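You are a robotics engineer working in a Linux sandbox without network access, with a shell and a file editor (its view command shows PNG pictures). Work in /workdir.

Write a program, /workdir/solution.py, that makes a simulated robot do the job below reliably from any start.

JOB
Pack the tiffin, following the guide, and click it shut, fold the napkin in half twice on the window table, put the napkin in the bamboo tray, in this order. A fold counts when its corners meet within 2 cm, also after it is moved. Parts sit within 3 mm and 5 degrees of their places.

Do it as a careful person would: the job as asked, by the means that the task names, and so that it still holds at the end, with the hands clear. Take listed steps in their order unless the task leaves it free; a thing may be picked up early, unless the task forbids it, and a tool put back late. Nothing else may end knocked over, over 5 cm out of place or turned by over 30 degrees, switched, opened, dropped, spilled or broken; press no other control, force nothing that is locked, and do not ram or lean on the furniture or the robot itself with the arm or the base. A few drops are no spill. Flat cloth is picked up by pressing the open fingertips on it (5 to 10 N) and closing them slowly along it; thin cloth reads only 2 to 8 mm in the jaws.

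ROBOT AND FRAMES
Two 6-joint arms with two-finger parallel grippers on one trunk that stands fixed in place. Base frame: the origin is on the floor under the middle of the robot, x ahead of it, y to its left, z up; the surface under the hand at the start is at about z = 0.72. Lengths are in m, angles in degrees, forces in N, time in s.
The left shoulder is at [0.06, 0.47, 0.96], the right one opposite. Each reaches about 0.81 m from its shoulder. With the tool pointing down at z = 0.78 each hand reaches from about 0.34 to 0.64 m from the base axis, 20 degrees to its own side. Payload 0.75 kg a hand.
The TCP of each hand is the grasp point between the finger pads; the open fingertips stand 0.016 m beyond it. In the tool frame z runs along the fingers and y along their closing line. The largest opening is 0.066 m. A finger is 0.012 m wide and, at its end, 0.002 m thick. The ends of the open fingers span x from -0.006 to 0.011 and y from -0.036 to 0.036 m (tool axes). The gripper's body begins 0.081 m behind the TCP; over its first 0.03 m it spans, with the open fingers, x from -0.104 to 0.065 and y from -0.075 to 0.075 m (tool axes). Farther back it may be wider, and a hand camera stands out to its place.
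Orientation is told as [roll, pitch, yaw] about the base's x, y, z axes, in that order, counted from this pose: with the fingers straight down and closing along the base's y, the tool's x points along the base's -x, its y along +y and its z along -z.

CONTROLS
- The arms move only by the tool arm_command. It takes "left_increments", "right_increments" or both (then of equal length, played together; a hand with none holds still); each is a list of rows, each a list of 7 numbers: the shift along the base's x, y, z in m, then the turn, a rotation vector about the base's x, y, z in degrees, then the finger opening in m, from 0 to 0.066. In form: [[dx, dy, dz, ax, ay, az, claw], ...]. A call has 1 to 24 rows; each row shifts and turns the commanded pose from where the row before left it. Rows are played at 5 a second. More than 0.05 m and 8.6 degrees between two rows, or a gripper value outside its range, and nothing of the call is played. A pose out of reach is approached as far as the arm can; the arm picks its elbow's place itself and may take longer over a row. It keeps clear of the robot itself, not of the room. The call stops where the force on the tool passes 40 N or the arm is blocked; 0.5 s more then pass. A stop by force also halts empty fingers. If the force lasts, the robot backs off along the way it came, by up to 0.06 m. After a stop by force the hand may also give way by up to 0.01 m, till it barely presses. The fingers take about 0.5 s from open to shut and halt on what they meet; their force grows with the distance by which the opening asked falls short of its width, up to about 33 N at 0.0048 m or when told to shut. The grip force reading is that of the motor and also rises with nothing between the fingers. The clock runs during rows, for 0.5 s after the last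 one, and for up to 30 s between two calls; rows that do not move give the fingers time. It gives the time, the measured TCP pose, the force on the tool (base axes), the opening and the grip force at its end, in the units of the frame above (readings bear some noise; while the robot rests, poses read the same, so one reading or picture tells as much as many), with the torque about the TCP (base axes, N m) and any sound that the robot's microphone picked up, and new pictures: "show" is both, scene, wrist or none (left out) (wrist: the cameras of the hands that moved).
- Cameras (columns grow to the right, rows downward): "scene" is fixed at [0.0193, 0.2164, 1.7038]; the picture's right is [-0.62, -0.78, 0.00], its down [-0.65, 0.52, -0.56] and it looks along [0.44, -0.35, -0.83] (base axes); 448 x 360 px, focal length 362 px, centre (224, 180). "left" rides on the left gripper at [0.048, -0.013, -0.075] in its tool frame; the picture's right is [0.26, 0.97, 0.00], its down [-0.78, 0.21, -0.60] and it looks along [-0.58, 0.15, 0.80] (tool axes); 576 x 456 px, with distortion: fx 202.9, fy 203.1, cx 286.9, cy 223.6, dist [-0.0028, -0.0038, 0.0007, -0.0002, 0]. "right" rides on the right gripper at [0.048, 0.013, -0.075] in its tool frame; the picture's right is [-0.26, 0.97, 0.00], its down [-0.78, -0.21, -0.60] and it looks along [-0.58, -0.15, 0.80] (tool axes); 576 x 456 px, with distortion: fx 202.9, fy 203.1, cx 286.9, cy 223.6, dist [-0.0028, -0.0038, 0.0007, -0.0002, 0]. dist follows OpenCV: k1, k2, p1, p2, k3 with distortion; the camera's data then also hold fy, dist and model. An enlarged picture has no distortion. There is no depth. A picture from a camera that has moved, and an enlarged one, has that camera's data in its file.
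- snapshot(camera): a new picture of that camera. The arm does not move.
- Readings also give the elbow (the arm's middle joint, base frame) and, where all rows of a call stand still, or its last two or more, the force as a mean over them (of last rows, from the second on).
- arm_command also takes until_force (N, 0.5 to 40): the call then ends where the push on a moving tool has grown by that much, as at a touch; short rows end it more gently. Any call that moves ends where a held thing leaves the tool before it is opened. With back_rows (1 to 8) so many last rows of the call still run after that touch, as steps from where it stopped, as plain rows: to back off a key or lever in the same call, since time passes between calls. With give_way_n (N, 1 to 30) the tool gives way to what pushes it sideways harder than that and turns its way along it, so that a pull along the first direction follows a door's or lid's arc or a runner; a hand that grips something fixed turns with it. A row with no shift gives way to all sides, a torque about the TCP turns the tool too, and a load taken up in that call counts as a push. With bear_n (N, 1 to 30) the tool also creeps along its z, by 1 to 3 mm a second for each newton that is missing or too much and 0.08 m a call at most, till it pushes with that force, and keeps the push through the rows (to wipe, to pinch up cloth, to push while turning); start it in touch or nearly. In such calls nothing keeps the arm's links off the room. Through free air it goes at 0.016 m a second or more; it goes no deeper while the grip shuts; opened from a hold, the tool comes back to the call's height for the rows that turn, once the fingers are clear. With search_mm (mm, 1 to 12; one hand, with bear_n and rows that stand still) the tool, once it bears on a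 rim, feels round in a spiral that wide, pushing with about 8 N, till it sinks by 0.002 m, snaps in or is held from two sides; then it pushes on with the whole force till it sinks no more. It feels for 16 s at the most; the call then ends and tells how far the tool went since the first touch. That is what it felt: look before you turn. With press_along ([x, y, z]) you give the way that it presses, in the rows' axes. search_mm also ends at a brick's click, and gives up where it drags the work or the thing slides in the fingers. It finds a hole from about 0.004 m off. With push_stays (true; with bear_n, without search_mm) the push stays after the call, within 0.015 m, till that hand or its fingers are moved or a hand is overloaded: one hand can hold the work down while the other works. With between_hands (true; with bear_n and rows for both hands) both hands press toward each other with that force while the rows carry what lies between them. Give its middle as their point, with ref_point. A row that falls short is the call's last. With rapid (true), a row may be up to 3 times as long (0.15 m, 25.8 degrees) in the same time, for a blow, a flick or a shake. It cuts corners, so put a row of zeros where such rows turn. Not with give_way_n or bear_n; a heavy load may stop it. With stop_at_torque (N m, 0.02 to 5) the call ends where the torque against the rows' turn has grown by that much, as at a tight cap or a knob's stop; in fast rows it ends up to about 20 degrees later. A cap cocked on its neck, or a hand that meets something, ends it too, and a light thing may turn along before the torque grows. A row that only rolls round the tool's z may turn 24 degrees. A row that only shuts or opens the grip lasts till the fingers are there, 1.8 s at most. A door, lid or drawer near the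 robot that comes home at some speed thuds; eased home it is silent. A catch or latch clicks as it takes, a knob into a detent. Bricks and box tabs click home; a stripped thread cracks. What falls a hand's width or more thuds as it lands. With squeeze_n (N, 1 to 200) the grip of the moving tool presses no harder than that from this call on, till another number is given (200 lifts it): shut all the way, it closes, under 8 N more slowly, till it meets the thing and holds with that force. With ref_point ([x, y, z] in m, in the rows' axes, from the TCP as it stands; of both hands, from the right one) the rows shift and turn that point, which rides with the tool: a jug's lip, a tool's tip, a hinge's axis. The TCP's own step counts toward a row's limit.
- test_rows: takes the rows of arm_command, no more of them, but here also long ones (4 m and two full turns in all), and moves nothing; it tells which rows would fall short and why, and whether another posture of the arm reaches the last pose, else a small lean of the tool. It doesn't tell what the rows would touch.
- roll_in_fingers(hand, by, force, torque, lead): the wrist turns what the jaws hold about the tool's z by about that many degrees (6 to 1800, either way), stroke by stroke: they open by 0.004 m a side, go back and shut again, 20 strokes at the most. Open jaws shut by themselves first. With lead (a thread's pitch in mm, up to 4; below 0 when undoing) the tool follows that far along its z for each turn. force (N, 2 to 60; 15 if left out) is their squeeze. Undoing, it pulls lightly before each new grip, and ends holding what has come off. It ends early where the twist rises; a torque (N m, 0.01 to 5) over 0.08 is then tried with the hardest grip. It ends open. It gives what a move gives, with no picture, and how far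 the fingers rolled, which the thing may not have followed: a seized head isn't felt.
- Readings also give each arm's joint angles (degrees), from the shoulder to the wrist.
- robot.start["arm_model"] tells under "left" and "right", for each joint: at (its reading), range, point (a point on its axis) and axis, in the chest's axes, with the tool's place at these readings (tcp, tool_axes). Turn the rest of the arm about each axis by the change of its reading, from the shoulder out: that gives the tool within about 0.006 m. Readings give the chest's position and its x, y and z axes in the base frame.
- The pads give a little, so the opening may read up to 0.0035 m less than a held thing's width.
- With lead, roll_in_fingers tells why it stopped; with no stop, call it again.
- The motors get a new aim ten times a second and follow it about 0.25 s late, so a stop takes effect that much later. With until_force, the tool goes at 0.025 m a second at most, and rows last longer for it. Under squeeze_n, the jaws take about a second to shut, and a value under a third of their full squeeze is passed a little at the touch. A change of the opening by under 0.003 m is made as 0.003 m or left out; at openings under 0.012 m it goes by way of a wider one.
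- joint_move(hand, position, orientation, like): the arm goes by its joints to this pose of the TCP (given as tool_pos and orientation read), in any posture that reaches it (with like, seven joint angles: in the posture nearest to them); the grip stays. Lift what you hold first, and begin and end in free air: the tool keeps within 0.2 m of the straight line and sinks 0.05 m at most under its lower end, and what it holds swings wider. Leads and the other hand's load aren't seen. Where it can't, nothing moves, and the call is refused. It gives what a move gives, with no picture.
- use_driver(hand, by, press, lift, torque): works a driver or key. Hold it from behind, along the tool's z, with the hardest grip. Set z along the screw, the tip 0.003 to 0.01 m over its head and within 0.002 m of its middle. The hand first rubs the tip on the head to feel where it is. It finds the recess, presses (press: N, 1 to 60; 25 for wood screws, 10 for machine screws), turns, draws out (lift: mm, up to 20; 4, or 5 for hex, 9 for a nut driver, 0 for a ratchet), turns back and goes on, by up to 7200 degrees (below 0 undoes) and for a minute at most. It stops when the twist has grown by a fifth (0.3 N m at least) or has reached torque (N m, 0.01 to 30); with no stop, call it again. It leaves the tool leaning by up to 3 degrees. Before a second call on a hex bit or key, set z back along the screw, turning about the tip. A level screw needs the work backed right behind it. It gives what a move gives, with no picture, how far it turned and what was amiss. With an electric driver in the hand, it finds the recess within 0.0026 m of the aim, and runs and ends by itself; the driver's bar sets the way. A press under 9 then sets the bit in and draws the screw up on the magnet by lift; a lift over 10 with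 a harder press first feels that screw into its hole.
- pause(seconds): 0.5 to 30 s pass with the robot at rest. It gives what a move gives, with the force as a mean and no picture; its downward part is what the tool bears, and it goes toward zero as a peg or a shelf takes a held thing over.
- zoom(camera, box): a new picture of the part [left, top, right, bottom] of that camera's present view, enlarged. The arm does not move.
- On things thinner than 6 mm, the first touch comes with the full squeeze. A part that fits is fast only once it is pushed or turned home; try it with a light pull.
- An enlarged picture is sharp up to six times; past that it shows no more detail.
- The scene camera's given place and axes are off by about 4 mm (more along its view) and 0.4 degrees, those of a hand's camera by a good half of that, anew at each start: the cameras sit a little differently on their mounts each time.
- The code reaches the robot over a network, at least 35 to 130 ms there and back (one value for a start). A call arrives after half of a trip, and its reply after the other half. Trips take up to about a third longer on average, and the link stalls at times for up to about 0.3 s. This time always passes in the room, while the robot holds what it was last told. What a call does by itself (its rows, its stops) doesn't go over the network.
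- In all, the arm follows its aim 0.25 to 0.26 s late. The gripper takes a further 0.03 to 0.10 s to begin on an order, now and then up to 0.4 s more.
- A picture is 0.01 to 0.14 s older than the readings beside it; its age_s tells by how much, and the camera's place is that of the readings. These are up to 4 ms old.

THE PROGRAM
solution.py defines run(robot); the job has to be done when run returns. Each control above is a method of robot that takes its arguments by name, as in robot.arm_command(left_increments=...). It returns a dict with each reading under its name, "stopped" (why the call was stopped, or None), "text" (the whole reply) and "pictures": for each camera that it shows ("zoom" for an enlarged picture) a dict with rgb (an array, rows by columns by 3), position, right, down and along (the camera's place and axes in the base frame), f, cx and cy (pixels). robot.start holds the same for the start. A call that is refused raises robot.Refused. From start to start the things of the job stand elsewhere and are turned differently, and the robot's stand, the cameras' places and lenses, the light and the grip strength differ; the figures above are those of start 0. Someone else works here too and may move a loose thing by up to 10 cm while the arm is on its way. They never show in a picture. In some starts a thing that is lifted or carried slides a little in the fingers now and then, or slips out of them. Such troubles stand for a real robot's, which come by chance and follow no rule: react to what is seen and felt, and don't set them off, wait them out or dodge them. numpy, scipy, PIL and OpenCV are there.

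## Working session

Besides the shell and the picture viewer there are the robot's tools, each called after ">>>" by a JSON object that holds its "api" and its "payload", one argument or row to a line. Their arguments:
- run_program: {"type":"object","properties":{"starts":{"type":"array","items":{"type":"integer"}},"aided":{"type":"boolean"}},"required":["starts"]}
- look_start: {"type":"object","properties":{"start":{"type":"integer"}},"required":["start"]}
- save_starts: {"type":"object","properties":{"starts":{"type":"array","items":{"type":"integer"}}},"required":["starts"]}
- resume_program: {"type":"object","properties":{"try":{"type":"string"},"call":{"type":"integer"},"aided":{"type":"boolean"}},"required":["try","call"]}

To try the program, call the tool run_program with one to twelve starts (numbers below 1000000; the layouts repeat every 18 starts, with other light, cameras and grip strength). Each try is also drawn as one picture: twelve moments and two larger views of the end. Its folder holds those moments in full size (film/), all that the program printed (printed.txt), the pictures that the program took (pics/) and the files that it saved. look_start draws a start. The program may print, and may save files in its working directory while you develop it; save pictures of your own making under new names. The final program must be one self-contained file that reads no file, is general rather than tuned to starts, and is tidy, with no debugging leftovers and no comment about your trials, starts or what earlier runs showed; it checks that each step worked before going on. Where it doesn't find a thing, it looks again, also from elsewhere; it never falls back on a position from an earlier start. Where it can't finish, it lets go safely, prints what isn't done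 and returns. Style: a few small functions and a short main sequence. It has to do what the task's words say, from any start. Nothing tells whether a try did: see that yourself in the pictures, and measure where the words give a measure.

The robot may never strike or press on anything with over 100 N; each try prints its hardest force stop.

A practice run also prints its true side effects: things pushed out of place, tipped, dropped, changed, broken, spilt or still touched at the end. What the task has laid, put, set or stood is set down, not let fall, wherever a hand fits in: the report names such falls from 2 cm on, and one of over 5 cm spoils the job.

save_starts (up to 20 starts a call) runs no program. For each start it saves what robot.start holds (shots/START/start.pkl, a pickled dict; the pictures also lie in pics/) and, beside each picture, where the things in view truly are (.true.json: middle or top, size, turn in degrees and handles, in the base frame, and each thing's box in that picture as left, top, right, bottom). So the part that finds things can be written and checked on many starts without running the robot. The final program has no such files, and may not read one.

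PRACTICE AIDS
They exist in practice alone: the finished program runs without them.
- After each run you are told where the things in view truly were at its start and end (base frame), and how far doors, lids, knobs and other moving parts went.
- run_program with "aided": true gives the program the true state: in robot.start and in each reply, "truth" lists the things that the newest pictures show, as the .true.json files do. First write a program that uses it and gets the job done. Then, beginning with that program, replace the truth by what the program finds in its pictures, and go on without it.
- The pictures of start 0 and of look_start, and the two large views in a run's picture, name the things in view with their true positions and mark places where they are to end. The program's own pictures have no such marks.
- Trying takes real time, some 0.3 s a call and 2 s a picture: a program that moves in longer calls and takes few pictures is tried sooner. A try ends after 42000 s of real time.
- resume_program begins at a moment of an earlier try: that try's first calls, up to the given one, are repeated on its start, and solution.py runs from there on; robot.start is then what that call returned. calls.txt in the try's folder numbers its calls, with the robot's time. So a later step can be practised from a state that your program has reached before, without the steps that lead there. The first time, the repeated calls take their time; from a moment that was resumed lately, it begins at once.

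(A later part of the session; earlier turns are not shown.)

>>> {"api": "run_program", "payload": {
  "starts": [38,43,47,45,52,37,40,42,46,51],
  "aided": true
}}

```text
start 38: the program ran to its end; ended at 56 s after 27 calls; force stops 0; side effects: none; picture: runs/160_start38/film.png
truly, at the start (base frame, m): yellow rice tin middle [0.575, -0.418, 0.752], turned -91.0 degrees; roti roll middle [0.344, -0.376, 0.739], turned 93.0 degrees; roti roll middle [0.358, -0.438, 0.739], turned -47.0 degrees; roti roll middle [0.461, -0.429, 0.739], turned -76.0 degrees; laddoo sweet middle [0.642, -0.199, 0.747], turned -9.0 degrees; laddoo sweet middle [0.549, -0.282, 0.747], turned -91.0 degrees; laddoo sweet middle [0.647, -0.094, 0.736], turned -139.0 degrees; laddoo sweet middle [0.645, -0.27, 0.747], turned 7.0 degrees; red tiffin tin middle [0.377, -0.55, 0.752], turned -91.0 degrees; green tiffin tin middle [0.458, -0.678, 0.755], turned -91.0 degrees; tiffin lid middle [0.561, -0.568, 0.744], turned -91.0 degrees; napkin middle [0.445, 0.134, 0.72], its own corners [[0.276, 0.224, 0.721], [0.351, -0.025, 0.721], [0.604, 0.047, 0.721], [0.529, 0.296, 0.722]], 100% lying open; tray top [0.417, -0.241, 0.733], turned -91.0 degrees; blue board middle [0.479, -0.441, 0.724], turned -91.0 degrees; bamboo tray middle [0.417, -0.241, 0.739], turned -91.0 degrees
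truly, at the end (base frame, m): yellow rice tin middle [0.575, -0.418, 0.752], turned -91.0 degrees; roti roll middle [0.344, -0.376, 0.739], turned 93.0 degrees; roti roll middle [0.358, -0.438, 0.739], turned -47.0 degrees; roti roll middle [0.461, -0.429, 0.739], turned -76.0 degrees; laddoo sweet middle [0.642, -0.199, 0.747], turned -9.0 degrees; laddoo sweet middle [0.549, -0.282, 0.747], turned -91.0 degrees; laddoo sweet middle [0.647, -0.094, 0.736], turned -139.0 degrees; laddoo sweet middle [0.645, -0.27, 0.747], turned 7.0 degrees; red tiffin tin middle [0.377, -0.55, 0.752], turned -91.0 degrees; green tiffin tin middle [0.458, -0.678, 0.755], turned -91.0 degrees; tiffin lid middle [0.561, -0.568, 0.744], turned -91.0 degrees; napkin middle [0.445, 0.134, 0.72], its own corners [[0.276, 0.224, 0.721], [0.351, -0.025, 0.721], [0.604, 0.047, 0.721], [0.529, 0.296, 0.722]], 100% lying open; tray top [0.417, -0.241, 0.733], turned -91.0 degrees; bamboo tray middle [0.417, -0.241, 0.739], turned -91.0 degrees; blue board middle [0.479, -0.441, 0.724], turned -91.0 degrees
TROUBLE not all is to be found: laddoo

start 43: the program ran to its end; ended at 939 s after 716 calls; force stops 0; side effects: none; picture: runs/160_start43/film.png
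truly, at the start (base frame, m): yellow rice tin middle [0.525, -0.463, 0.752], turned -90.0 degrees; roti roll middle [0.289, -0.462, 0.739], turned 0.0 degrees; roti roll middle [0.339, -0.478, 0.739], turned -157.0 degrees; roti roll middle [0.409, -0.462, 0.739], turned 0.0 degrees; laddoo sweet middle [0.497, -0.253, 0.747], turned -90.0 degrees; laddoo sweet middle [0.497, -0.328, 0.747], turned -90.0 degrees; laddoo sweet middle [0.565, -0.253, 0.747], turned -90.0 degrees; laddoo sweet middle [0.565, -0.328, 0.747], turned -90.0 degrees; red tiffin tin middle [0.329, -0.599, 0.752], turned -90.0 degrees; green tiffin tin middle [0.414, -0.725, 0.755], turned -90.0 degrees; tiffin lid middle [0.514, -0.613, 0.744], turned -90.0 degrees; napkin middle [0.403, 0.103, 0.72], its own corners [[0.305, 0.267, 0.721], [0.24, 0.015, 0.721], [0.494, -0.054, 0.721], [0.559, 0.198, 0.722]], 100% lying open; tray top [0.363, -0.289, 0.733], turned -90.0 degrees; bamboo tray middle [0.363, -0.289, 0.739], turned -90.0 degrees; blue board middle [0.43, -0.488, 0.724], turned -90.0 degrees
truly, at the end (base frame, m): yellow rice tin middle [0.53, -0.459, 0.752], turned -90.0 degrees; red tiffin tin middle [0.53, -0.459, 0.792], turned -87.0 degrees; green tiffin tin middle [0.53, -0.459, 0.835], turned -89.0 degrees; tiffin lid middle [0.53, -0.459, 0.871], turned -90.0 degrees; napkin middle [0.364, -0.284, 0.738], its own corners [[0.302, -0.229, 0.737], [0.307, -0.223, 0.734], [0.301, -0.224, 0.734], [0.299, -0.229, 0.736]], 27% lying open; tray top [0.363, -0.289, 0.733], turned -90.0 degrees; bamboo tray middle [0.363, -0.289, 0.739], turned -90.0 degrees; blue board middle [0.43, -0.488, 0.724], turned -90.0 degrees
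re [0,0] snap 23 ro ro ro gr [-1,-2] snap 16 la la la la li [0,-1] snap 16 
TIFFIN t=570 Y[530,-459] re[0,0,40] ro[-1,24]y0 ro[1,-22]y0 ro[1,1]y0 gr[0,0,83] la[-17,21] la[21,-17] la[-17,-18] la[22,22] li[0,0,119]
box [411,103] -15 [259,258] l+3r+2 w 3.1 2.2 <l+1,32> <r-1,34> hang [-2,-11] 
  F1 [[-1,-1],[-1,9]]
box [134,261] table 298 0.0 10 slid [-6,0] face 2.0 [14,15] back [[-1,0],[3,10]] end 6 w1.5 far [459,180] -54 d94 far [467,184] -53 d82 far [467,184] -53 d48 moved [3,-3] b19 set [[-18,11,20],[-17,4,21]] up [[-5,6,1],[-2,3,1]] 
  F2 [[-5,6,1],[-2,3,1]] MAX 11
box [386,197] 122 [134,138] table 298 0.0 9 slid [-3,-4] slid [6,1] face 2.9 M12 before M12 passed 2.9 M11 tray [1,-5] 0.88 laid M11 TRAY [[-6,2,3],[-6,5,2]] MAX 10 [1,5,-1] 0.27 t=928
in tray [133,130] [0,-5]

start 47: the program ran to its end; ended at 238 s after 193 calls; force stops 0; side effects: none; picture: runs/160_start47/film.png
truly, at the start (base frame, m): yellow rice tin middle [0.526, -0.452, 0.752], turned -93.0 degrees; roti roll middle [0.298, -0.412, 0.739], turned 3.0 degrees; roti roll middle [0.35, -0.441, 0.739], turned -3.0 degrees; roti roll middle [0.411, -0.469, 0.739], turned -149.0 degrees; laddoo sweet middle [0.513, -0.22, 0.747], turned 91.0 degrees; laddoo sweet middle [0.508, -0.284, 0.747], turned -31.0 degrees; laddoo sweet middle [0.577, -0.244, 0.747], turned -93.0 degrees; laddoo sweet middle [0.572, -0.319, 0.747], turned -93.0 degrees; red tiffin tin middle [0.323, -0.577, 0.752], turned -93.0 degrees; green tiffin tin middle [0.4, -0.708, 0.755], turned -93.0 degrees; tiffin lid middle [0.507, -0.601, 0.744], turned -93.0 degrees; napkin middle [0.433, 0.131, 0.72], its own corners [[0.308, 0.275, 0.721], [0.289, 0.016, 0.721], [0.551, -0.007, 0.721],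 [0.57, 0.253, 0.722]], 100% lying open; window table top [0.605, -0.45, 0.72], turned -90.0 degrees; tray top [0.373, -0.269, 0.733], turned -93.0 degrees; bamboo tray middle [0.373, -0.269, 0.739], turned -93.0 degrees; blue board middle [0.429, -0.471, 0.724], turned -93.0 degrees
truly, at the end (base frame, m): yellow rice tin middle [0.528, -0.451, 0.752], turned -95.0 degrees; roti roll middle [0.53, -0.428, 0.783], turned -93.0 degrees; roti roll middle [0.527, -0.475, 0.783], turned -93.0 degrees; roti roll middle [0.528, -0.452, 0.783], turned -93.0 degrees; laddoo sweet middle [0.513, -0.221, 0.747], turned 91.0 degrees; laddoo sweet middle [0.508, -0.284, 0.747], turned -31.0 degrees; laddoo sweet middle [0.577, -0.244, 0.747], turned -93.0 degrees; laddoo sweet middle [0.572, -0.319, 0.747], turned -93.0 degrees; red tiffin tin middle [0.528, -0.451, 0.792], turned -98.0 degrees; green tiffin tin middle [0.401, -0.708, 0.755], turned -93.0 degrees; tiffin lid middle [0.507, -0.601, 0.744], turned -93.0 degrees; napkin middle [0.433, 0.131, 0.72], its own corners [[0.308, 0.275, 0.721], [0.289, 0.016, 0.721], [0.551, -0.007, 0.721], [0.57, 0.253, 0.722]], 100% lying open; tray top [0.373, -0.269, 0.733], turned -93.0 degrees; bamboo tray middle [0.373, -0.269, 0.739], turned -93.0 degrees; blue board middle [0.429, -0.471, 0.724], turned -93.0 degrees
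re [0,1] snap 23 ro ro ro TROUBLE the roti is not to be found

start 45: the program ran to its end; ended at 1129 s after 860 calls; force stops 0; side effects: none; picture: runs/160_start45/film.png
truly, at the start (base frame, m): yellow rice tin middle [0.588, -0.419, 0.752], turned 166.0 degrees; roti roll middle [0.339, -0.383, 0.739], turned 4.0 degrees; roti roll middle [0.42, -0.393, 0.739], turned -10.0 degrees; roti roll middle [0.466, -0.408, 0.739], turned 0.0 degrees; laddoo sweet middle [0.704, -0.14, 0.736], turned 84.0 degrees; laddoo sweet middle [0.553, -0.273, 0.747], turned -90.0 degrees; laddoo sweet middle [0.622, -0.199, 0.747], turned -90.0 degrees; laddoo sweet middle [0.64, -0.269, 0.747], turned -55.0 degrees; red tiffin tin middle [0.385, -0.544, 0.752], turned -90.0 degrees; green tiffin tin middle [0.47, -0.671, 0.755], turned -90.0 degrees; tiffin lid middle [0.57, -0.559, 0.744], turned -90.0 degrees; napkin middle [0.445, 0.154, 0.72], its own corners [[0.348, 0.318, 0.721], [0.282, 0.067, 0.721], [0.536, -0.003, 0.721], [0.601, 0.249, 0.722]], 100% lying open; window table top [0.655, -0.4, 0.72], turned -90.0 degrees; tray top [0.419, -0.235, 0.733], turned -90.0 degrees; bamboo tray middle [0.419, -0.235, 0.739], turned -90.0 degrees; blue board middle [0.486, -0.433, 0.724], turned -90.0 degrees
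truly, at the end (base frame, m): yellow rice tin middle [0.59, -0.415, 0.752], turned 169.0 degrees; red tiffin tin middle [0.59, -0.415, 0.792], turned -80.0 degrees; green tiffin tin middle [0.59, -0.415, 0.835], turned -84.0 degrees; tiffin lid middle [0.59, -0.415, 0.871], turned -94.0 degrees; napkin middle [0.419, -0.232, 0.737], its own corners [[0.372, -0.168, 0.737], [0.361, -0.16, 0.734], [0.363, -0.158, 0.735], [0.381, -0.164, 0.737]], 28% lying open; tray top [0.419, -0.235, 0.733], turned -90.0 degrees; bamboo tray middle [0.419, -0.235, 0.739], turned -90.0 degrees; blue board middle [0.486, -0.433, 0.724], turned -90.0 degrees
re [1,0] snap 16 ro ro ro gr [1,0] snap 23 <laddoo 0.93 moved 89> la la la la la la la li   !! t=654.5 ['stopped in row 4 (right hand): the held thing left the tool; the commanded pose is now the measured one']
lid: stopped in row 4 (right hand): the held thing left the tool; the commanded pose is now the measured one; trying again
li [1,-1] snap 23 
TIFFIN t=760 Y[590,-415] re[0,0,40] ro[-1,23]y3 ro[2,-24]y3 ro[0,-1]y3 gr[0,0,83] la[-18,-21]t157 la[22,-19] la[19,19] la[-20,19] li[0,0,119]
box [449,157] -15 [260,259] l-1r+0 w 2.0 2.0 <l+1,32> <r-1,35> hang [-2,-10] 
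  F1 [[-1,-7],[-5,0]]
box [133,267] table 351 0.5 12 slid [-7,7] face 2.0 [14,17] back [[-5,-5],[-4,2]] end 0 w2.9 far [452,184] -50 d87 far [452,185] -49 d78 far [449,184] -49 d47 moved [6,-4] b19 set [[-19,-2,18],[-18,-13,17]] up [[-4,-11,2],[-3,-24,2]] 
  F2 [[-5,-12,2],[-3,-24,2]] MAX 25
box [379,177] 131 [136,134] table 351 0.0 9 slid [-6,-1] face 3.8 M25 before M22 passed 2.6 M21 tray [2,-1] 0.94 laid M27 TRAY [[-9,-10,3],[-5,-19,3]] MAX 21 [0,3,-2] 0.28 t=1117
in tray [135,135] [-3,-5]

start 52: the program ran to its end; ended at 1040 s after 852 calls; force stops 1, the hardest at 52 N; side effects: none; picture: runs/160_start52/film.png
truly, at the start (base frame, m): yellow rice tin middle [0.526, -0.457, 0.752], turned -180.0 degrees; roti roll middle [0.296, -0.444, 0.739], turned 0.0 degrees; roti roll middle [0.356, -0.445, 0.739], turned 0.0 degrees; roti roll middle [0.41, -0.428, 0.739], turned 27.0 degrees; laddoo sweet middle [0.54, -0.228, 0.747], turned -100.0 degrees; laddoo sweet middle [0.504, -0.311, 0.747], turned -90.0 degrees; laddoo sweet middle [0.596, -0.217, 0.747], turned 10.0 degrees; laddoo sweet middle [0.562, -0.353, 0.747], turned -152.0 degrees; red tiffin tin middle [0.336, -0.582, 0.752], turned -90.0 degrees; green tiffin tin middle [0.42, -0.708, 0.755], turned -90.0 degrees; tiffin lid middle [0.52, -0.596, 0.744], turned -90.0 degrees; napkin middle [0.43, 0.123, 0.72], its own corners [[0.311, 0.272, 0.721], [0.281, 0.014, 0.721], [0.542, -0.019, 0.721], [0.572, 0.239, 0.722]], 100% lying open; window table top [0.605, -0.45, 0.72], turned -90.0 degrees; tray top [0.37, -0.272, 0.733], turned -90.0 degrees; bamboo tray middle [0.37, -0.272, 0.739], turned -90.0 degrees; blue board middle [0.436, -0.47, 0.724], turned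 -90.0 degrees
truly, at the end (base frame, m): yellow rice tin middle [0.53, -0.457, 0.752], turned 179.0 degrees; red tiffin tin middle [0.53, -0.457, 0.792], turned -91.0 degrees; green tiffin tin middle [0.53, -0.457, 0.835], turned -89.0 degrees; tiffin lid middle [0.53, -0.457, 0.871], turned -90.0 degrees; napkin middle [0.374, -0.272, 0.737], its own corners [[0.311, -0.217, 0.735], [0.314, -0.206, 0.734], [0.313, -0.205, 0.735], [0.32, -0.213, 0.736]], 28% lying open; tray top [0.37, -0.272, 0.733], turned -90.0 degrees; bamboo tray middle [0.37, -0.272, 0.739], turned -90.0 degrees; blue board middle [0.437, -0.47, 0.724], turned -90.0 degrees
  !! t=45.7 ['stopped in row 3 (right hand): the force on the tool passed its limit at 52 N (the readings are from after the']
red tin: stopped in row 3 (right hand): the force on the tool passed its limit at 52 N (the readings are from after the stop); the commanded pose is now the measured one; trying again
<red tin 0.33 moved 43> re [1,0] snap 16 ro ro ro gr [0,0] snap 16 la la la la la la li [1,-1] snap 16 
TIFFIN t=645 Y[530,-457] re[0,0,40] ro[0,23]y0 ro[-1,-25]y0 ro[1,-1]y0 gr[0,0,83] la[21,19] la[23,-18] la[-18,-20] la[-19,19] li[0,0,119]
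box [437,124] -7 [258,258] l-6r-0 l+8 l+2 w 2.4 1.9 <l+2,34> <r-1,33> hang [-1,-11] 
  F1 [[-4,-5],[-5,7]]
box [132,260] table 301 0.5 16 slid [-7,8] face 1.9 [10,14] back [[-6,-4],[-3,7]] end -8 w7.7 far [449,159] -58 d101 far [449,159] -59 d81 far [444,154] -59 d50 moved [4,-8] b19 set [[-21,2,16],[-20,-7,18]] up [[-8,-2,1],[-3,-10,1]] 
  F2 [[-5,-1,1],[-3,-10,1]] MAX 13
box [371,157] 125 [136,133] table 300 0.5 15 slid [9,-7] slid [-1,4] face 2.9 M12 before M13 passed 3.1 M12 tray [0,-3] 0.93 laid M14 TRAY [[-12,2,1],[-7,-7,2]] MAX 12 [4,0,-2] 0.28 t=1030
in tray [131,136] [-6,-2]

start 37: the program ran to its end; ended at 932 s after 763 calls; force stops 0; side effects: none; picture: runs/160_start37/film.png
truly, at the start (base frame, m): yellow rice tin middle [0.578, -0.411, 0.752], turned -90.0 degrees; roti roll middle [0.342, -0.412, 0.739], turned 0.0 degrees; roti roll middle [0.402, -0.412, 0.739], turned 0.0 degrees; roti roll middle [0.455, -0.423, 0.739], turned 15.0 degrees; laddoo sweet middle [0.549, -0.202, 0.747], turned -90.0 degrees; laddoo sweet middle [0.549, -0.277, 0.747], turned -90.0 degrees; laddoo sweet middle [0.625, -0.17, 0.747], turned -158.0 degrees; laddoo sweet middle [0.641, -0.254, 0.747], turned -134.0 degrees; red tiffin tin middle [0.383, -0.549, 0.752], turned -90.0 degrees; green tiffin tin middle [0.469, -0.675, 0.755], turned -90.0 degrees; tiffin lid middle [0.568, -0.562, 0.744], turned -90.0 degrees; napkin middle [0.452, 0.172, 0.72], its own corners [[0.339, 0.326, 0.721], [0.299, 0.069, 0.721], [0.558, 0.025, 0.721], [0.598, 0.282, 0.722]], 100% lying open; window table top [0.655, -0.4, 0.72], turned -90.0 degrees; tray top [0.415, -0.239, 0.733], turned -90.0 degrees; bamboo tray middle [0.415, -0.239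, 0.739], turned -90.0 degrees; blue board middle [0.483, -0.437, 0.724], turned -90.0 degrees
truly, at the end (base frame, m): yellow rice tin middle [0.587, -0.405, 0.752], turned -90.0 degrees; red tiffin tin middle [0.587, -0.405, 0.792], turned -89.0 degrees; green tiffin tin middle [0.587, -0.405, 0.835], turned -87.0 degrees; tiffin lid middle [0.587, -0.405, 0.871], turned -90.0 degrees; napkin middle [0.409, -0.24, 0.74], its own corners [[0.342, -0.35, 0.738], [0.357, -0.157, 0.734], [0.352, -0.151, 0.735], [0.358, -0.16, 0.739]], 36% lying open; window table top [0.655, -0.4, 0.72], turned -90.0 degrees; tray top [0.415, -0.239, 0.733], turned -90.0 degrees; bamboo tray middle [0.415, -0.239, 0.739], turned -90.0 degrees; blue board middle [0.483, -0.437, 0.724], turned -90.0 degrees
re [3,1] snap 23 ro ro ro gr [2,1] snap 23 la la la la li [1,0] snap 23 
TIFFIN t=529 Y[587,-405] re[0,0,40] ro[2,24]y-1 ro[3,-21]y-1 ro[2,1]y-1 gr[0,0,83] la[-20,21] la[21,-18] la[-17,-16] la[20,19] li[0,0,119]
box [452,171] -9 [261,256] box [435,82] -12 [258,260] l+3r-1 l-4 l-3 w 2.0 2.7 <l-2,33> <r-0,31> hang [-3,17] 
  F1 [[10,30],[10,5]]
box [133,264] table 351 0.5 16 slid [-4,6] face 1.4 [12,4] back [[22,23],[12,0]] end -2 w1.7 far [467,144] -52 d119 far [465,145] -51 d79 far [464,144] -51 d50 moved [3,0] b15 set [[-30,-45,3],[-15,2,11]] up [[-31,-46,1],[-9,2,4]] 
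  F2 [[-30,-46,1],[-8,1,3]] MAX 61
box [387,145] 128 [136,145] table 351 1.0 16 slid [0,3] face 2.4 M54 before M237 passed 2.0 M235 passed 2.0 M235 tray [0,-3] 0.82 laid M188 TRAY [[-196,14,4],[-6,-3,5]] MAX 199 [-6,-1,1] 0.36 t=922
in tray [124,197] [5,9]
TROUBLE the napkin does not lie folded in the tray

start 40: the program ran to its end; ended at 879 s after 704 calls; force stops 0; side effects: none; picture: runs/160_start40/film.png
truly, at the start (base frame, m): yellow rice tin middle [0.528, -0.429, 0.752], turned -90.0 degrees; roti roll middle [0.309, -0.409, 0.739], turned 97.0 degrees; roti roll middle [0.431, -0.532, 0.739], turned -172.0 degrees; roti roll middle [0.412, -0.43, 0.739], turned 0.0 degrees; laddoo sweet middle [0.498, -0.22, 0.747], turned -90.0 degrees; laddoo sweet middle [0.498, -0.295, 0.747], turned -90.0 degrees; laddoo sweet middle [0.593, -0.217, 0.747], turned 163.0 degrees; laddoo sweet middle [0.593, -0.297, 0.747], turned -177.0 degrees; red tiffin tin middle [0.333, -0.567, 0.752], turned -90.0 degrees; green tiffin tin middle [0.419, -0.693, 0.755], turned -90.0 degrees; tiffin lid middle [0.518, -0.579, 0.744], turned -90.0 degrees; napkin middle [0.361, 0.124, 0.72], its own corners [[0.215, 0.247, 0.721], [0.236, -0.013, 0.721], [0.498, 0.005, 0.721], [0.477, 0.264, 0.722]], 100% lying open; window table top [0.605, -0.45, 0.72], turned -90.0 degrees; tray top [0.364, -0.257, 0.733], turned -90.0 degrees; bamboo tray middle [0.364, -0.257, 0.739], turned -90.0 degrees; blue board middle [0.433, -0.455, 0.724], turned -90.0 degrees
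truly, at the end (base frame, m): yellow rice tin middle [0.53, -0.429, 0.752], turned -89.0 degrees; red tiffin tin middle [0.53, -0.429, 0.792], turned -89.0 degrees; green tiffin tin middle [0.53, -0.429, 0.835], turned -88.0 degrees; tiffin lid middle [0.53, -0.429, 0.871], turned -89.0 degrees; napkin middle [0.366, -0.256, 0.737], its own corners [[0.303, -0.197, 0.736], [0.303, -0.199, 0.734], [0.303, -0.196, 0.735], [0.307, -0.192, 0.736]], 26% lying open; window table top [0.605, -0.45, 0.72], turned -90.0 degrees; tray top [0.364, -0.257, 0.733], turned -90.0 degrees; bamboo tray middle [0.364, -0.257, 0.739], turned -90.0 degrees; blue board middle [0.433, -0.455, 0.724], turned -90.0 degrees
re [1,-1] snap 16 ro ro ro gr [0,0] snap 23 la la la la li [0,-1] snap 16 
TIFFIN t=526 Y[530,-429] re[0,0,40] ro[-2,24]y0 ro[-2,1]y0 ro[-1,-22]y0 gr[0,0,83] la[-20,19] la[20,-20] la[-19,-20] la[20,21] li[0,0,119]
box [366,125] 4 [252,254] l+0r-2 w 2.1 2.1 <l+0,34> <r+0,32> hang [0,-7] 
  F1 [[0,-4],[-2,5]]
box [133,260] table 300 0.5 11 slid [-11,5] face 2.1 [15,16] back [[-3,-3],[1,5]] end -3 w2.1 far [438,177] -58 d84 far [439,178] -58 d81 far [438,177] -58 d49 moved [3,-3] b19 set [[-19,6,18],[-16,1,21]] up [[6,-1,1],[9,-6,0]] 
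  F2 [[6,-1,1],[9,-5,0]] MAX 10
box [354,189] 125 [126,134] table 299 0.5 9 slid [3,-2] face 2.9 M12 before M10 passed 3.2 M10 tray [-2,-4] 0.98 laid M20 TRAY [[0,0,2],[5,-4,2]] MAX 8 [2,1,-2] 0.26 t=868
in tray [131,130] [-4,-1]

start 42: the program ran to its end; ended at 924 s after 758 calls; force stops 0; side effects: none; picture: runs/160_start42/film.png
truly, at the start (base frame, m): yellow rice tin middle [0.53, -0.465, 0.752], turned -90.0 degrees; roti roll middle [0.301, -0.484, 0.739], turned -146.0 degrees; roti roll middle [0.354, -0.465, 0.739], turned 0.0 degrees; roti roll middle [0.414, -0.465, 0.739], turned 0.0 degrees; laddoo sweet middle [0.501, -0.255, 0.747], turned -90.0 degrees; laddoo sweet middle [0.501, -0.33, 0.747], turned -90.0 degrees; laddoo sweet middle [0.569, -0.255, 0.747], turned -90.0 degrees; laddoo sweet middle [0.569, -0.33, 0.747], turned -90.0 degrees; red tiffin tin middle [0.335, -0.602, 0.752], turned -90.0 degrees; green tiffin tin middle [0.42, -0.728, 0.755], turned -90.0 degrees; tiffin lid middle [0.52, -0.615, 0.744], turned -90.0 degrees; napkin middle [0.429, 0.079, 0.72], its own corners [[0.319, 0.235, 0.721], [0.274, -0.021, 0.721], [0.532, -0.07, 0.721], [0.577, 0.185, 0.722]], 100% lying open; tray top [0.367, -0.292, 0.733], turned -90.0 degrees; bamboo tray middle [0.367, -0.292, 0.739], turned -90.0 degrees; blue board middle [0.435, -0.49, 0.724], turned -90.0 degrees
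truly, at the end (base frame, m): yellow rice tin middle [0.53, -0.466, 0.752], turned -90.0 degrees; red tiffin tin middle [0.53, -0.466, 0.792], turned -89.0 degrees; green tiffin tin middle [0.53, -0.466, 0.835], turned -89.0 degrees; tiffin lid middle [0.53, -0.466, 0.871], turned -90.0 degrees; napkin middle [0.369, -0.289, 0.739], its own corners [[0.307, -0.23, 0.737], [0.323, -0.219, 0.734], [0.321, -0.221, 0.734], [0.32, -0.219, 0.735]], 27% lying open; tray top [0.367, -0.292, 0.733], turned -90.0 degrees; bamboo tray middle [0.367, -0.292, 0.739], turned -90.0 degrees; blue board middle [0.435, -0.49, 0.724], turned -90.0 degrees
re [0,-1] snap 16 ro ro ro <green tin 0.80 moved 83> gr [0,-2] snap 16 la la la la li [0,1] snap 23 
TIFFIN t=543 Y[530,-466] re[0,0,40] ro[0,23]y0 ro[2,-22]y0 ro[1,1]y0 gr[0,0,83] la[-23,20] la[18,-18] la[-20,-17]t1 la[19,19] li[0,0,119]
box [433,80] -10 [256,259] l-0r-1 w 2.4 2.0 <l+1,34> <r-1,34> hang [-3,-8] 
  F1 [[-1,-6],[-2,2]]
box [132,260] table 300 0.0 10 slid [-10,-3] slid [2,1] face 2.0 [18,22] back [[-4,0],[-2,3]] end 19 w4.0 end 21 w2.0 far [443,178] -56 d90 far [447,171] -61 d87 far [447,170] -61 d49 moved [-3,-13] b20 set [[-25,13,22],[-24,8,22]] up [[-6,13,2],[2,4,1]] 
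  F2 [[-4,12,1],[3,4,1]] MAX 14
box [367,189] 116 [128,137] table 300 0.0 8 slid [-1,6] face 2.6 M19 before M13 passed 2.6 M11 tray [1,-5] 0.94 laid M10 TRAY [[-10,15,3],[1,2,1]] MAX 20 [2,3,0] 0.27 t=913
in tray [135,126] [-8,-5]

start 46: the program ran to its end; ended at 873 s after 689 calls; force stops 0; side effects: none; picture: runs/160_start46/film.png
truly, at the start (base frame, m): yellow rice tin middle [0.535, -0.453, 0.752], turned -89.0 degrees; roti roll middle [0.299, -0.459, 0.739], turned 1.0 degrees; roti roll middle [0.359, -0.457, 0.739], turned 1.0 degrees; roti roll middle [0.405, -0.439, 0.739], turned 9.0 degrees; laddoo sweet middle [0.5, -0.244, 0.747], turned -89.0 degrees; laddoo sweet middle [0.512, -0.302, 0.747], turned 120.0 degrees; laddoo sweet middle [0.583, -0.214, 0.747], turned -130.0 degrees; laddoo sweet middle [0.574, -0.298, 0.747], turned 79.0 degrees; red tiffin tin middle [0.343, -0.595, 0.752], turned -89.0 degrees; green tiffin tin middle [0.431, -0.718, 0.755], turned -89.0 degrees; tiffin lid middle [0.528, -0.603, 0.744], turned -89.0 degrees; napkin middle [0.437, 0.135, 0.72], its own corners [[0.295, 0.264, 0.721], [0.307, 0.004, 0.721], [0.57, 0.012, 0.721], [0.558, 0.272, 0.722]], 100% lying open; tray top [0.367, -0.284, 0.733], turned -89.0 degrees; blue board middle [0.44, -0.48, 0.724], turned -89.0 degrees; bamboo tray middle [0.367, -0.284, 0.739], turned -89.0 degrees; tiffin guide middle [0.759, -0.54, 0.853], turned -86.0 degrees
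truly, at the end (base frame, m): yellow rice tin middle [0.54, -0.454, 0.752], turned -90.0 degrees; red tiffin tin middle [0.54, -0.454, 0.792], turned -87.0 degrees; green tiffin tin middle [0.54, -0.454, 0.835], turned -88.0 degrees; tiffin lid middle [0.54, -0.454, 0.871], turned -88.0 degrees; napkin middle [0.374, -0.283, 0.737], its own corners [[0.312, -0.224, 0.736], [0.317, -0.215, 0.734], [0.317, -0.213, 0.735], [0.316, -0.224, 0.736]], 27% lying open; tray top [0.367, -0.284, 0.733], turned -89.0 degrees; bamboo tray middle [0.367, -0.284, 0.739], turned -89.0 degrees; blue board middle [0.441, -0.48, 0.724], turned -89.0 degrees
re [1,-1] snap 23 ro ro ro gr [0,0] snap 23 la la la la li [1,0] snap 23 
TIFFIN t=527 Y[540,-454] re[0,0,40] ro[0,23]y0 ro[2,-23]y0 ro[1,0]y0 gr[0,0,83] la[-20,18] la[19,-21] la[-17,-19] la[20,19] li[0,0,119]
box [447,131] 1 [269,261] l-2r-0 w 2.9 3.1 <l+1,32> <r-0,33> hang [-2,-8] 
  F1 [[2,-2],[-2,3]]
box [135,260] table 296 0.0 13 slid [-10,3] face 2.0 [15,14] back [[-1,-3],[-1,3]] end 9 w1.6 far [462,174] -52 d100 far [475,185] -50 d80 far [472,183] -50 d49 moved [3,-6] b19 set [[-22,7,20],[-19,3,20]] up [[-9,4,2],[-8,2,1]] 
  F2 [[-9,4,2],[-9,2,1]] MAX 11
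box [394,174] 130 [133,134] table 296 0.0 8 slid [-2,4] face 2.9 M16 before M16 passed 3.2 M16 tray [-4,-5] 0.98 laid M18 TRAY [[-10,5,2],[-10,1,2]] MAX 12 [7,1,-2] 0.27 t=864
in tray [131,134] [-9,-3]

start 51: the program ran to its end; ended at 1058 s after 872 calls; force stops 0; side effects: none; picture: runs/160_start51/film.png
truly, at the start (base frame, m): yellow rice tin middle [0.58, -0.415, 0.752], turned -90.0 degrees; roti roll middle [0.344, -0.415, 0.739], turned 0.0 degrees; roti roll middle [0.404, -0.443, 0.739], turned 84.0 degrees; roti roll middle [0.464, -0.415, 0.739], turned 0.0 degrees; laddoo sweet middle [0.631, -0.101, 0.737], turned -37.0 degrees; laddoo sweet middle [0.551, -0.28, 0.747], turned -90.0 degrees; laddoo sweet middle [0.547, -0.199, 0.747], turned -94.0 degrees; laddoo sweet middle [0.606, -0.213, 0.747], turned -109.0 degrees; red tiffin tin middle [0.385, -0.552, 0.752], turned -90.0 degrees; green tiffin tin middle [0.47, -0.678, 0.755], turned -90.0 degrees; tiffin lid middle [0.57, -0.565, 0.744], turned -90.0 degrees; napkin middle [0.506, 0.154, 0.72], its own corners [[0.379, 0.297, 0.721], [0.364, 0.037, 0.721], [0.626, 0.018, 0.721], [0.641, 0.277, 0.722]], 100% lying open; window table top [0.655, -0.4, 0.72], turned -90.0 degrees; tray top [0.41, -0.215, 0.733], turned 88.0 degrees; blue board middle [0.485, -0.44, 0.724], turned -90.0 degrees; bamboo tray middle [0.41, -0.215, 0.739], turned 88.0 degrees
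truly, at the end (base frame, m): yellow rice tin middle [0.58, -0.415, 0.752], turned -90.0 degrees; red tiffin tin middle [0.58, -0.415, 0.792], turned -88.0 degrees; green tiffin tin middle [0.58, -0.415, 0.835], turned -89.0 degrees; tiffin lid middle [0.58, -0.415, 0.871], turned -90.0 degrees; napkin middle [0.404, -0.215, 0.737], its own corners [[0.339, -0.157, 0.735], [0.346, -0.156, 0.734], [0.345, -0.157, 0.734], [0.345, -0.151, 0.736]], 27% lying open; tray top [0.407, -0.224, 0.733], turned 91.0 degrees; bamboo tray middle [0.407, -0.224, 0.739], turned 91.0 degrees; blue board middle [0.485, -0.44, 0.724], turned -90.0 degrees
re [1,-2] snap 16 ro ro ro gr [0,1] snap 23 la <laddoo 0.14 moved 1> la la la la la li [1,0] snap 16 
TIFFIN t=676 Y[580,-415] re[0,0,40] ro[0,23]y0 ro[-1,-23]y0 ro[-1,0]y0 gr[0,0,83] la[-18,-20]t113 la[19,-18]t67 la[-20,19] la[18,19] li[0,0,119]
box [505,152] -4 [260,256] box [425,79] -4 [255,260] l-1r-1 w 2.5 2.2 <l+1,34> <r-1,31> hang [-3,-8] 
  F1 [[-1,-5],[-2,4]]
box [131,260] table 349 0.0 5 slid [-9,5] face 2.2 [20,23] back [[-4,-3],[0,4]] end 7 w2.2 far [475,188] -48 d94 far [484,197] -45 d81 far [482,196] -45 d48 moved [2,7] b19 set [[-6,3,21],[-6,-2,23]] up [[3,3,2],[7,3,1]] 
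  F2 [[1,5,2],[7,3,2]] MAX 8
box [418,162] 157 [125,139] table 348 0.0 5 slid [3,1] face 4.3 M12 before M9 passed 2.5 M10 tray [0,-1] 0.89 laid M11 TRAY [[0,7,1],[6,0,2]] MAX 9 [-3,9,-2] 0.27 t=1047
in tray [132,128] [1,-7]
```

```bash
cd /workdir
cat > an39.py <<'E'
from off import *
d=load('runs/160_start38/state.pkl',38)
print(len(d.views))
V=d.views; B=Bench(d.R,np.r_[0,0,0.]); d.board=calibrate(V[:6],find_board(V[:6])); B.board=d.board
def dbg(tag,*a):
    if tag=='search' and a[0]=='laddoo':
        for m,t in sorted(a[1],key=lambda e:-e[0])[:7]: print(round(m,2),t.pos.round(3),round(t.support,2),round(t.stain(VV),3),t.hue(VV).round(3))
globals()['DEBUG']=dbg
import off; off.DEBUG=dbg
for VV in (V[:6],V):
    print('---'); B.search('laddoo',VV,B.board[:2]+[.02,.05],(.29,.45),[])
print([d.thing(o).pos.round(3) for o in d.true('laddoo')])
t=[d.thing(o) for o in d.true('laddoo')]; t=max(t,key=lambda k:k.pos[1])
ims=[ortho(v,t.pos,.06,z=t.pos[2],cell=.0006)[...,::-1] for v in V]
print([round(Thing('laddoo',t.pos).fit([v]).support,2) for v in V])
cv2.imwrite('v/a.png',np.vstack([np.hstack(ims[:6]),np.hstack(ims[6:11]+[ims[0]*0])]))
E
python3 an39.py; cat > an40.py <<'E'
from off import *
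d=load('runs/160_start47/state.pkl',47)
ims=[]
for i,v in enumerate(d.views):
    ro=[d.thing(o) for o in v.truth if 'roti' in o['name'] and .77<o['centre'][2]<.81]; red=[d.thing(o) for o in v.truth if 'red' in o['name']]
    if len(ro)>=2 and red and v.width>.06 and gap(v.tcp,red[0].pos)<.03 and v.tcp[2]<.94:
        goal=red[0].pos+(0.010+FLOOR-0.046)*UP
        for reach in (.003,.008):
          f=Thing('roti',goal,ro[0].yaw).fit([v],reach=reach)
          o=sorted(ro,key=lambda t:-gap(t.pos,goal))[:2]
          print(i,'n%d s%.2f dh%.3f off%d'%(len(ro),f.support,gap(f.hue([v]),np.mean([k.hue([v]) for k in o],0)),1e3*gap(f.pos,goal)))
        ims.append(ortho(v,goal,.07,z=goal[2],cell=.0004)[...,::-1])
cv2.imwrite('v/b.png',np.hstack(ims[:4]))
E
python3 an40.py
```

```text
11
---
0.85 [ 0.552 -0.283  0.747] 0.98 0.083 [0.199 0.216]
0.73 [ 0.645 -0.199  0.746] 0.97 0.121 [0.236 0.224]
0.62 [ 0.654 -0.271  0.737] 0.86 0.119 [0.237 0.214]
0.59 [ 0.65  -0.197  0.738] 0.84 0.121 [0.237 0.219]
0.14 [ 0.495 -0.322  0.745] 0.18 0.055 [0.13  0.136]
0.07 [ 0.499 -0.17   0.746] 0.12 0.057 [0.128 0.134]
0.01 [ 0.479 -0.425  0.747] 0.24 0.118 [0.041 0.102]
---
0.91 [ 0.65  -0.094  0.738] 0.91 0.03 [0.14  0.212]
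0.86 [ 0.553 -0.282  0.746] 0.99 0.084 [0.199 0.216]
0.56 [ 0.65  -0.271  0.743] 0.81 0.123 [0.24  0.216]
0.17 [ 0.496 -0.322  0.745] 0.2 0.053 [0.131 0.138]
0.05 [ 0.499 -0.17   0.745] 0.11 0.057 [0.13  0.134]
0.04 [ 0.344 -0.161  0.746] 0.12 0.064 [0.094 0.131]
0.01 [ 0.256 -0.337  0.737] 0.13 0.077 [0.133 0.114]
[array([ 0.647, -0.2  ,  0.746]), array([ 0.554, -0.283,  0.746]), array([ 0.653, -0.095,  0.727]), array([ 0.65 , -0.271,  0.746])]
[np.float64(0.0), np.float64(0.0), np.float64(0.0), np.float64(0.0), np.float64(0.95), np.float64(0.0), np.float64(0.93), np.float64(0.22), np.float64(0.09), np.float64(0.0), np.float64(0.0)]
21 n2 s0.17 dh0.080 off2
21 n2 s0.22 dh0.081 off5
25 n3 s0.17 dh0.014 off2
25 n3 s0.28 dh0.038 off4
26 n3 s0.17 dh0.002 off2
26 n3 s0.18 dh0.004 off0
27 n3 s0.20 dh0.031 off12
27 n3 s0.20 dh0.031 off9
```

View /workdir/v/a.png

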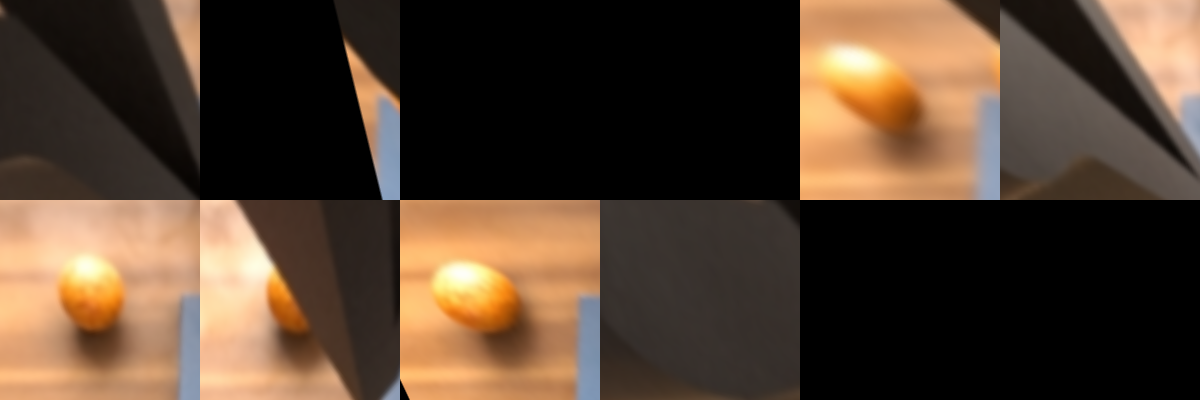

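View /workdir/v/b.png

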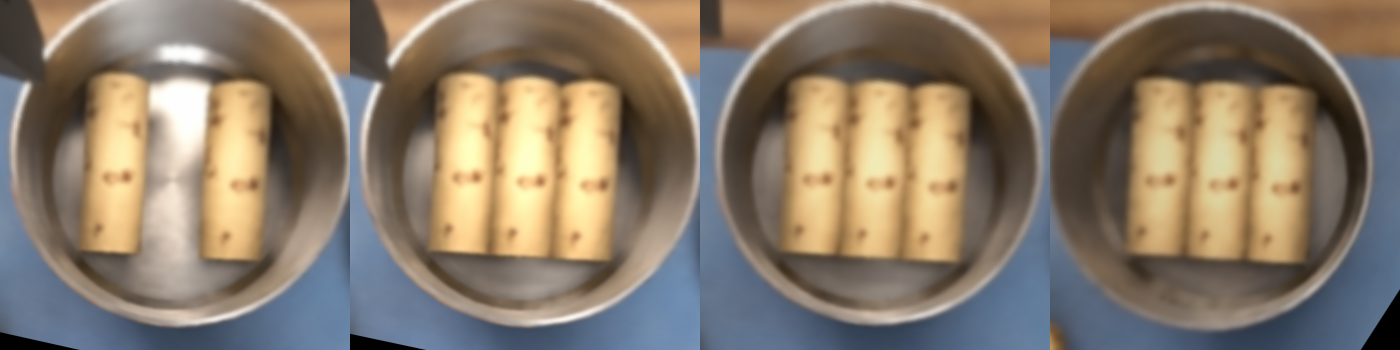

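```bash
cd /workdir && python3 - <<'E'
s=open('src/50_things.py').read()
old=s[s.index('        beside = [roti.hue'):]
new='''        if best.support > 0.35:
            self.update(thing, best)
            return True
        beside = [roti.hue([view]) for roti in self.all("roti") if 0 < gap(roti.pos, thing.pos) < 0.032]
        return len(beside) == 2 and gap(thing.hue([view]), np.mean(beside, 0)) < 0.05     # between two rotis, a third shows no sides
'''
s=s.replace(old,new)
open('src/50_things.py','w').write(s)
E
./build.sh; ls runs/*/state.pkl | wc -l; du -sh runs; cat > an41.py <<'E'
from off import *
import glob,gc,collections,os
H=collections.defaultdict(dict)
done=set()
for f in sorted(glob.glob('runs/*/state.pkl'),key=lambda f:-int(f.split('/')[1].split('_')[0])):
    s=int(f.split('start')[1].split('/')[0])
    if s in done: continue
    try: d=load(f,s,slice(0,6))
    except Exception as e: continue
    V=d.views
    if len(V)<6 or any(v.arm.side!='right' for v in V) or abs(V[0].tcp[2]-.98)>.03: continue
    done.add(s); T={}
    for v in V:
        for o in v.truth:
            if o['name'] in NAME: T[(o['name'],tuple(np.round(o['centre'],2)))]=o
    for o in T.values():
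        t=d.thing(o); H[t.kind].setdefault(s,[]).append(t.hue(V))
    del d,V; gc.collect()
print(sorted(done))
for k,h in H.items():
    a=np.array([x for v in h.values() for x in v]); st=np.linalg.norm(a-SHAPES[k].hue,axis=1)
    print(k,SHAPES[k].hue,'n',len(a),'r',np.percentile(a[:,0],[0,5,50,95,100]).round(2),'g',np.percentile(a[:,1],[0,5,50,95,100]).round(2),'stain',np.percentile(st,[50,95,100]).round(3))
E
python3 an41.py
```

```text
246
8.0G	runsTraceback (most recent call last):
  File "/workdir/an41.py", line 17, in <module>
    t=d.thing(o); H[t.kind].setdefault(s,[]).append(t.hue(V))
  File "<string>", line 35, in thing
  File "<string>", line 467, in on_board
TypeError: 'NoneType' object is not subscriptable
```

```bash
cd /workdir && sed -i "s/    done.add(s); T={}/    done.add(s); T={}; d.board=calibrate(V,find_board(V))/" an41.py && time python3 an41.py; df -h /workdir | tail -1
```

```text
[0, 1, 2, 3, 4, 5, 6, 7, 8, 9, 10, 11, 12, 13, 14, 16, 17, 18, 19, 21, 22, 23, 24, 25, 26, 28, 29, 34, 38, 43, 47]
yellow tin (0.11, 0.18) n 31 r [0.08 0.1  0.12 0.15 0.17] g [0.15 0.16 0.19 0.23 0.24] stain [0.027 0.056 0.064]
roti (0.04, 0.085) n 93 r [0.   0.   0.03 0.06 0.07] g [0.02 0.04 0.09 0.11 0.11] stain [0.026 0.058 0.077]
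laddoo (0.12, 0.19) n 124 r [0.01 0.05 0.13 0.2  0.29] g [0.14 0.15 0.19 0.22 0.25] stain [0.04  0.109 0.181]
red tin (0.34, 0) n 31 r [0.31 0.31 0.36 0.39 0.41] g [-0.04 -0.03 -0.01  0.    0.  ] stain [0.031 0.054 0.068]
green tin (-0.21, 0.1) n 31 r [-0.26 -0.25 -0.23 -0.2  -0.17] g [0.1  0.1  0.13 0.15 0.15] stain [0.041 0.055 0.058]
lid (0.01, 0.01) n 31 r [-0.01 -0.    0.01  0.04  0.04] g [-0.01 -0.    0.01  0.03  0.04] stain [0.014 0.03  0.036]
tray (0.06, 0.12) n 31 r [0.02 0.03 0.07 0.1  0.1 ] g [0.1  0.11 0.13 0.14 0.14] stain [0.022 0.039 0.045]
/dev/vda        252G   11G   71G  14% /
real	1m0.463s
user	0m58.322s
sys	0m2.431s
```

```bash
cd /workdir && python3 - <<'E'
s=open('src/50_things.py').read()
s=s.replace('''        """How far its colour in these views is from that of its kind."""
        return np.linalg.norm(self.hue(views) - self.shape.hue)''','''        """How far its colour in these views is from that of its kind; bright light may wash the red out of food."""
        return np.linalg.norm((self.hue(views) - self.shape.hue) * (0.45 if self.small else 1, 1))''')
s=s.replace('SPOT, (0.12, 0.19))','SPOT, (0.14, 0.19))')
open('src/50_things.py','w').write(s)
E
./build.sh; python3 an39.py | head -14; grep -n "" runs/160_start52/calls.txt | sed -n 14,34p | cut -c1-150; ls runs/160_start52/pics | head -20
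```

```text
11
---
0.98 [ 0.552 -0.283  0.747] 0.98 0.037 [0.199 0.216]
0.93 [ 0.645 -0.199  0.746] 0.97 0.055 [0.236 0.224]
0.83 [ 0.654 -0.271  0.737] 0.86 0.05 [0.237 0.214]
0.8 [ 0.65  -0.197  0.738] 0.84 0.052 [0.237 0.219]
0.14 [ 0.495 -0.322  0.745] 0.18 0.054 [0.13  0.136]
0.07 [ 0.499 -0.17   0.746] 0.12 0.056 [0.128 0.134]
0.07 [ 0.479 -0.425  0.747] 0.24 0.098 [0.041 0.102]
---
0.99 [ 0.553 -0.282  0.746] 0.99 0.037 [0.199 0.216]
0.93 [ 0.645 -0.199  0.747] 0.96 0.051 [0.229 0.221]
0.91 [ 0.65  -0.094  0.738] 0.91 0.022 [0.14  0.212]
0.78 [ 0.65  -0.271  0.743] 0.81 0.052 [0.24  0.216]
14:14 23.5 s arm_command
15:15 23.6 s snapshot
16:16 32.6 s arm_command
17:17 33.4 s arm_command
18:18 34.2 s arm_command
19:19 35.0 s arm_command
20:20 35.8 s arm_command
21:21 36.5 s arm_command
22:22 37.3 s arm_command
23:23 38.0 s arm_command
24:24 38.1 s snapshot
25:25 41.4 s arm_command
26:26 42.1 s arm_command
27:27 42.9 s arm_command
28:28 43.0 s snapshot
29:29 44.0 s arm_command
30:30 44.0 s snapshot
31:31 45.7 s arm_command
32:32 46.6 s arm_command
33:33 47.6 s arm_command
34:34 49.6 s arm_command
000_left.json
000_left.png
000_right.json
000_right.png
000_scene.json
000_scene.png
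002_scene.json
002_scene.png
004_right.json
004_right.png
007_right.json
007_right.png
009_right.json
009_right.png
012_right.json
012_right.png
016_right.json
016_right.png
018_right.json
018_right.png
```

View /workdir/runs/160_start37/m.png

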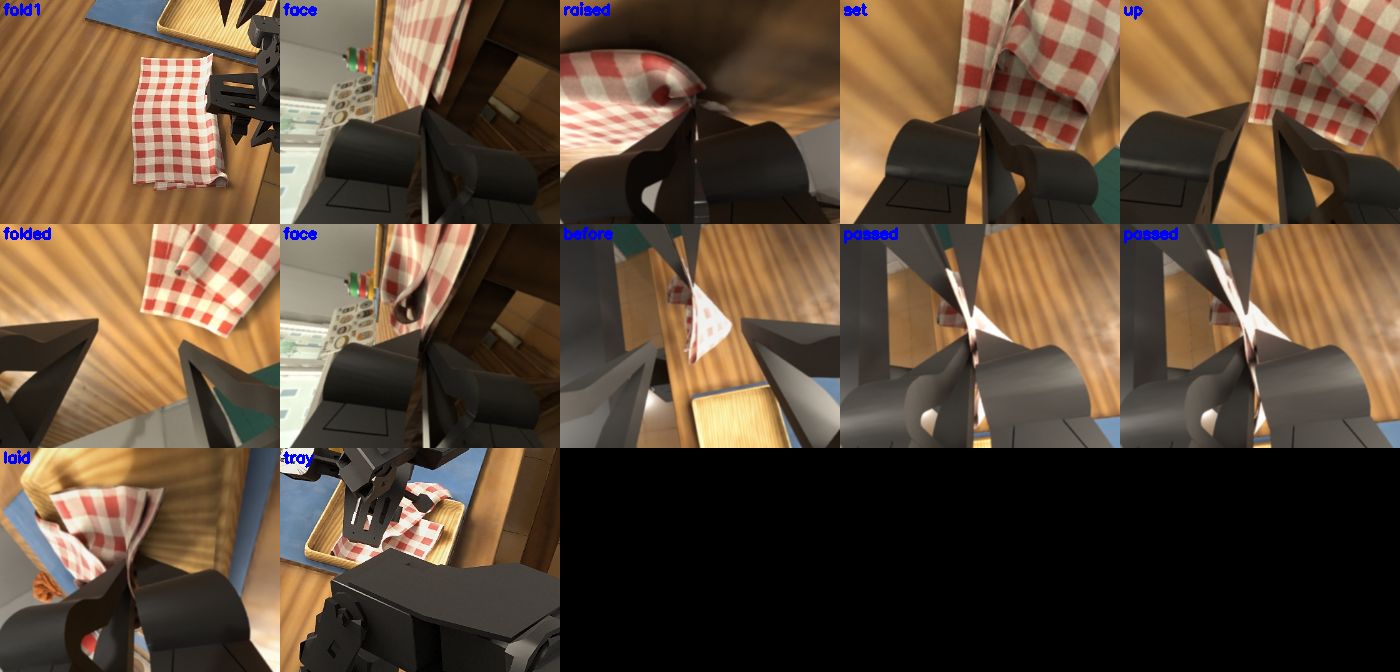

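```bash
cd /workdir && cat > an42.py <<'E'
from off import *
import sys
run=sys.argv[1]; d=load('runs/%s/state.pkl'%run,int(run.split('start')[1]),slice(0,18))
ims=[]
for i,v in enumerate(d.views):
    n=[o for o in v.truth if o['name']=='napkin']
    tip=v.from_tool(TIP)
    if n:
        c=np.array([mine(d,p) for p in n[0]['own_corners']]); 
        a,b=((0,3) if v.arm.side=='left' else (1,2)); u=unit(c[b]-c[a])
        print(i,v.arm.side,(tip*1e3).round(),round(v.width*1e3,1),'off mid %.0f'%(1e3*(tip-(c[a]+c[b])/2)@u),'len %.0f'%(1e3*np.linalg.norm(c[b]-c[a])),n[0]['top_z'])
    im=cv2.resize(np.uint8(v.rgb.clip(0,255))[20:360,75:500,::-1],(340,272)); cv2.putText(im,'%d %s'%(i,v.arm.side),(3,14),0,.5,(255,0,0),2); ims.append(im)
sel=eval(sys.argv[2]); ims=[ims[i] for i in sel]
cv2.imwrite('v/a.png',np.vstack([np.hstack(ims[i:i+4]) for i in range(0,len(ims),4)]))
E
python3 an42.py 160_start37 "[2,3,4,6,8,9,10,12]"
```

```text
0 left [435. 103. 935.] 66.0 off mid 1 len 263 0.722
1 left [470. 131. 943.] 66.0 off mid 30 len 263 0.722
2 left [403.  80. 945.] 66.0 off mid -23 len 262 0.722
3 left [428. 112. 942.] 66.0 off mid -5 len 262 0.722
4 left [455. 180. 815.] 35.0 off mid 5 len 262 0.722
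5 right [412. -16. 803.] 34.7 off mid 2 len 262 0.722
6 left [459. 177. 723.] 35.0 off mid 6 len 259 0.722
7 right [407. -16. 722.] 34.7 off mid -3 len 261 0.722
8 left [452. 180. 723.] 34.7 off mid 1 len 259 0.722
9 left [451. 182. 723.] 34.7 off mid 1 len 258 0.722
10 left [451. 181. 723.] 2.0 off mid 1 len 225 0.737
11 right [407. -15. 722.] 2.7 off mid -2 len 231 0.737
12 left [515. 156. 862.] 2.0 off mid -84 len 21 0.874
13 left [299.  95. 806.] 20.1 off mid -121 len 32 0.741
14 left [396.  24. 934.] 66.0 off mid -30 len 32 0.741
15 left [427.  47. 939.] 66.0 off mid 1 len 32 0.741
16 left [381. 200. 923.] 66.0 off mid -39 len 32 0.741
17 left [381. 281. 902.] 66.0 off mid -36 len 32 0.741
```

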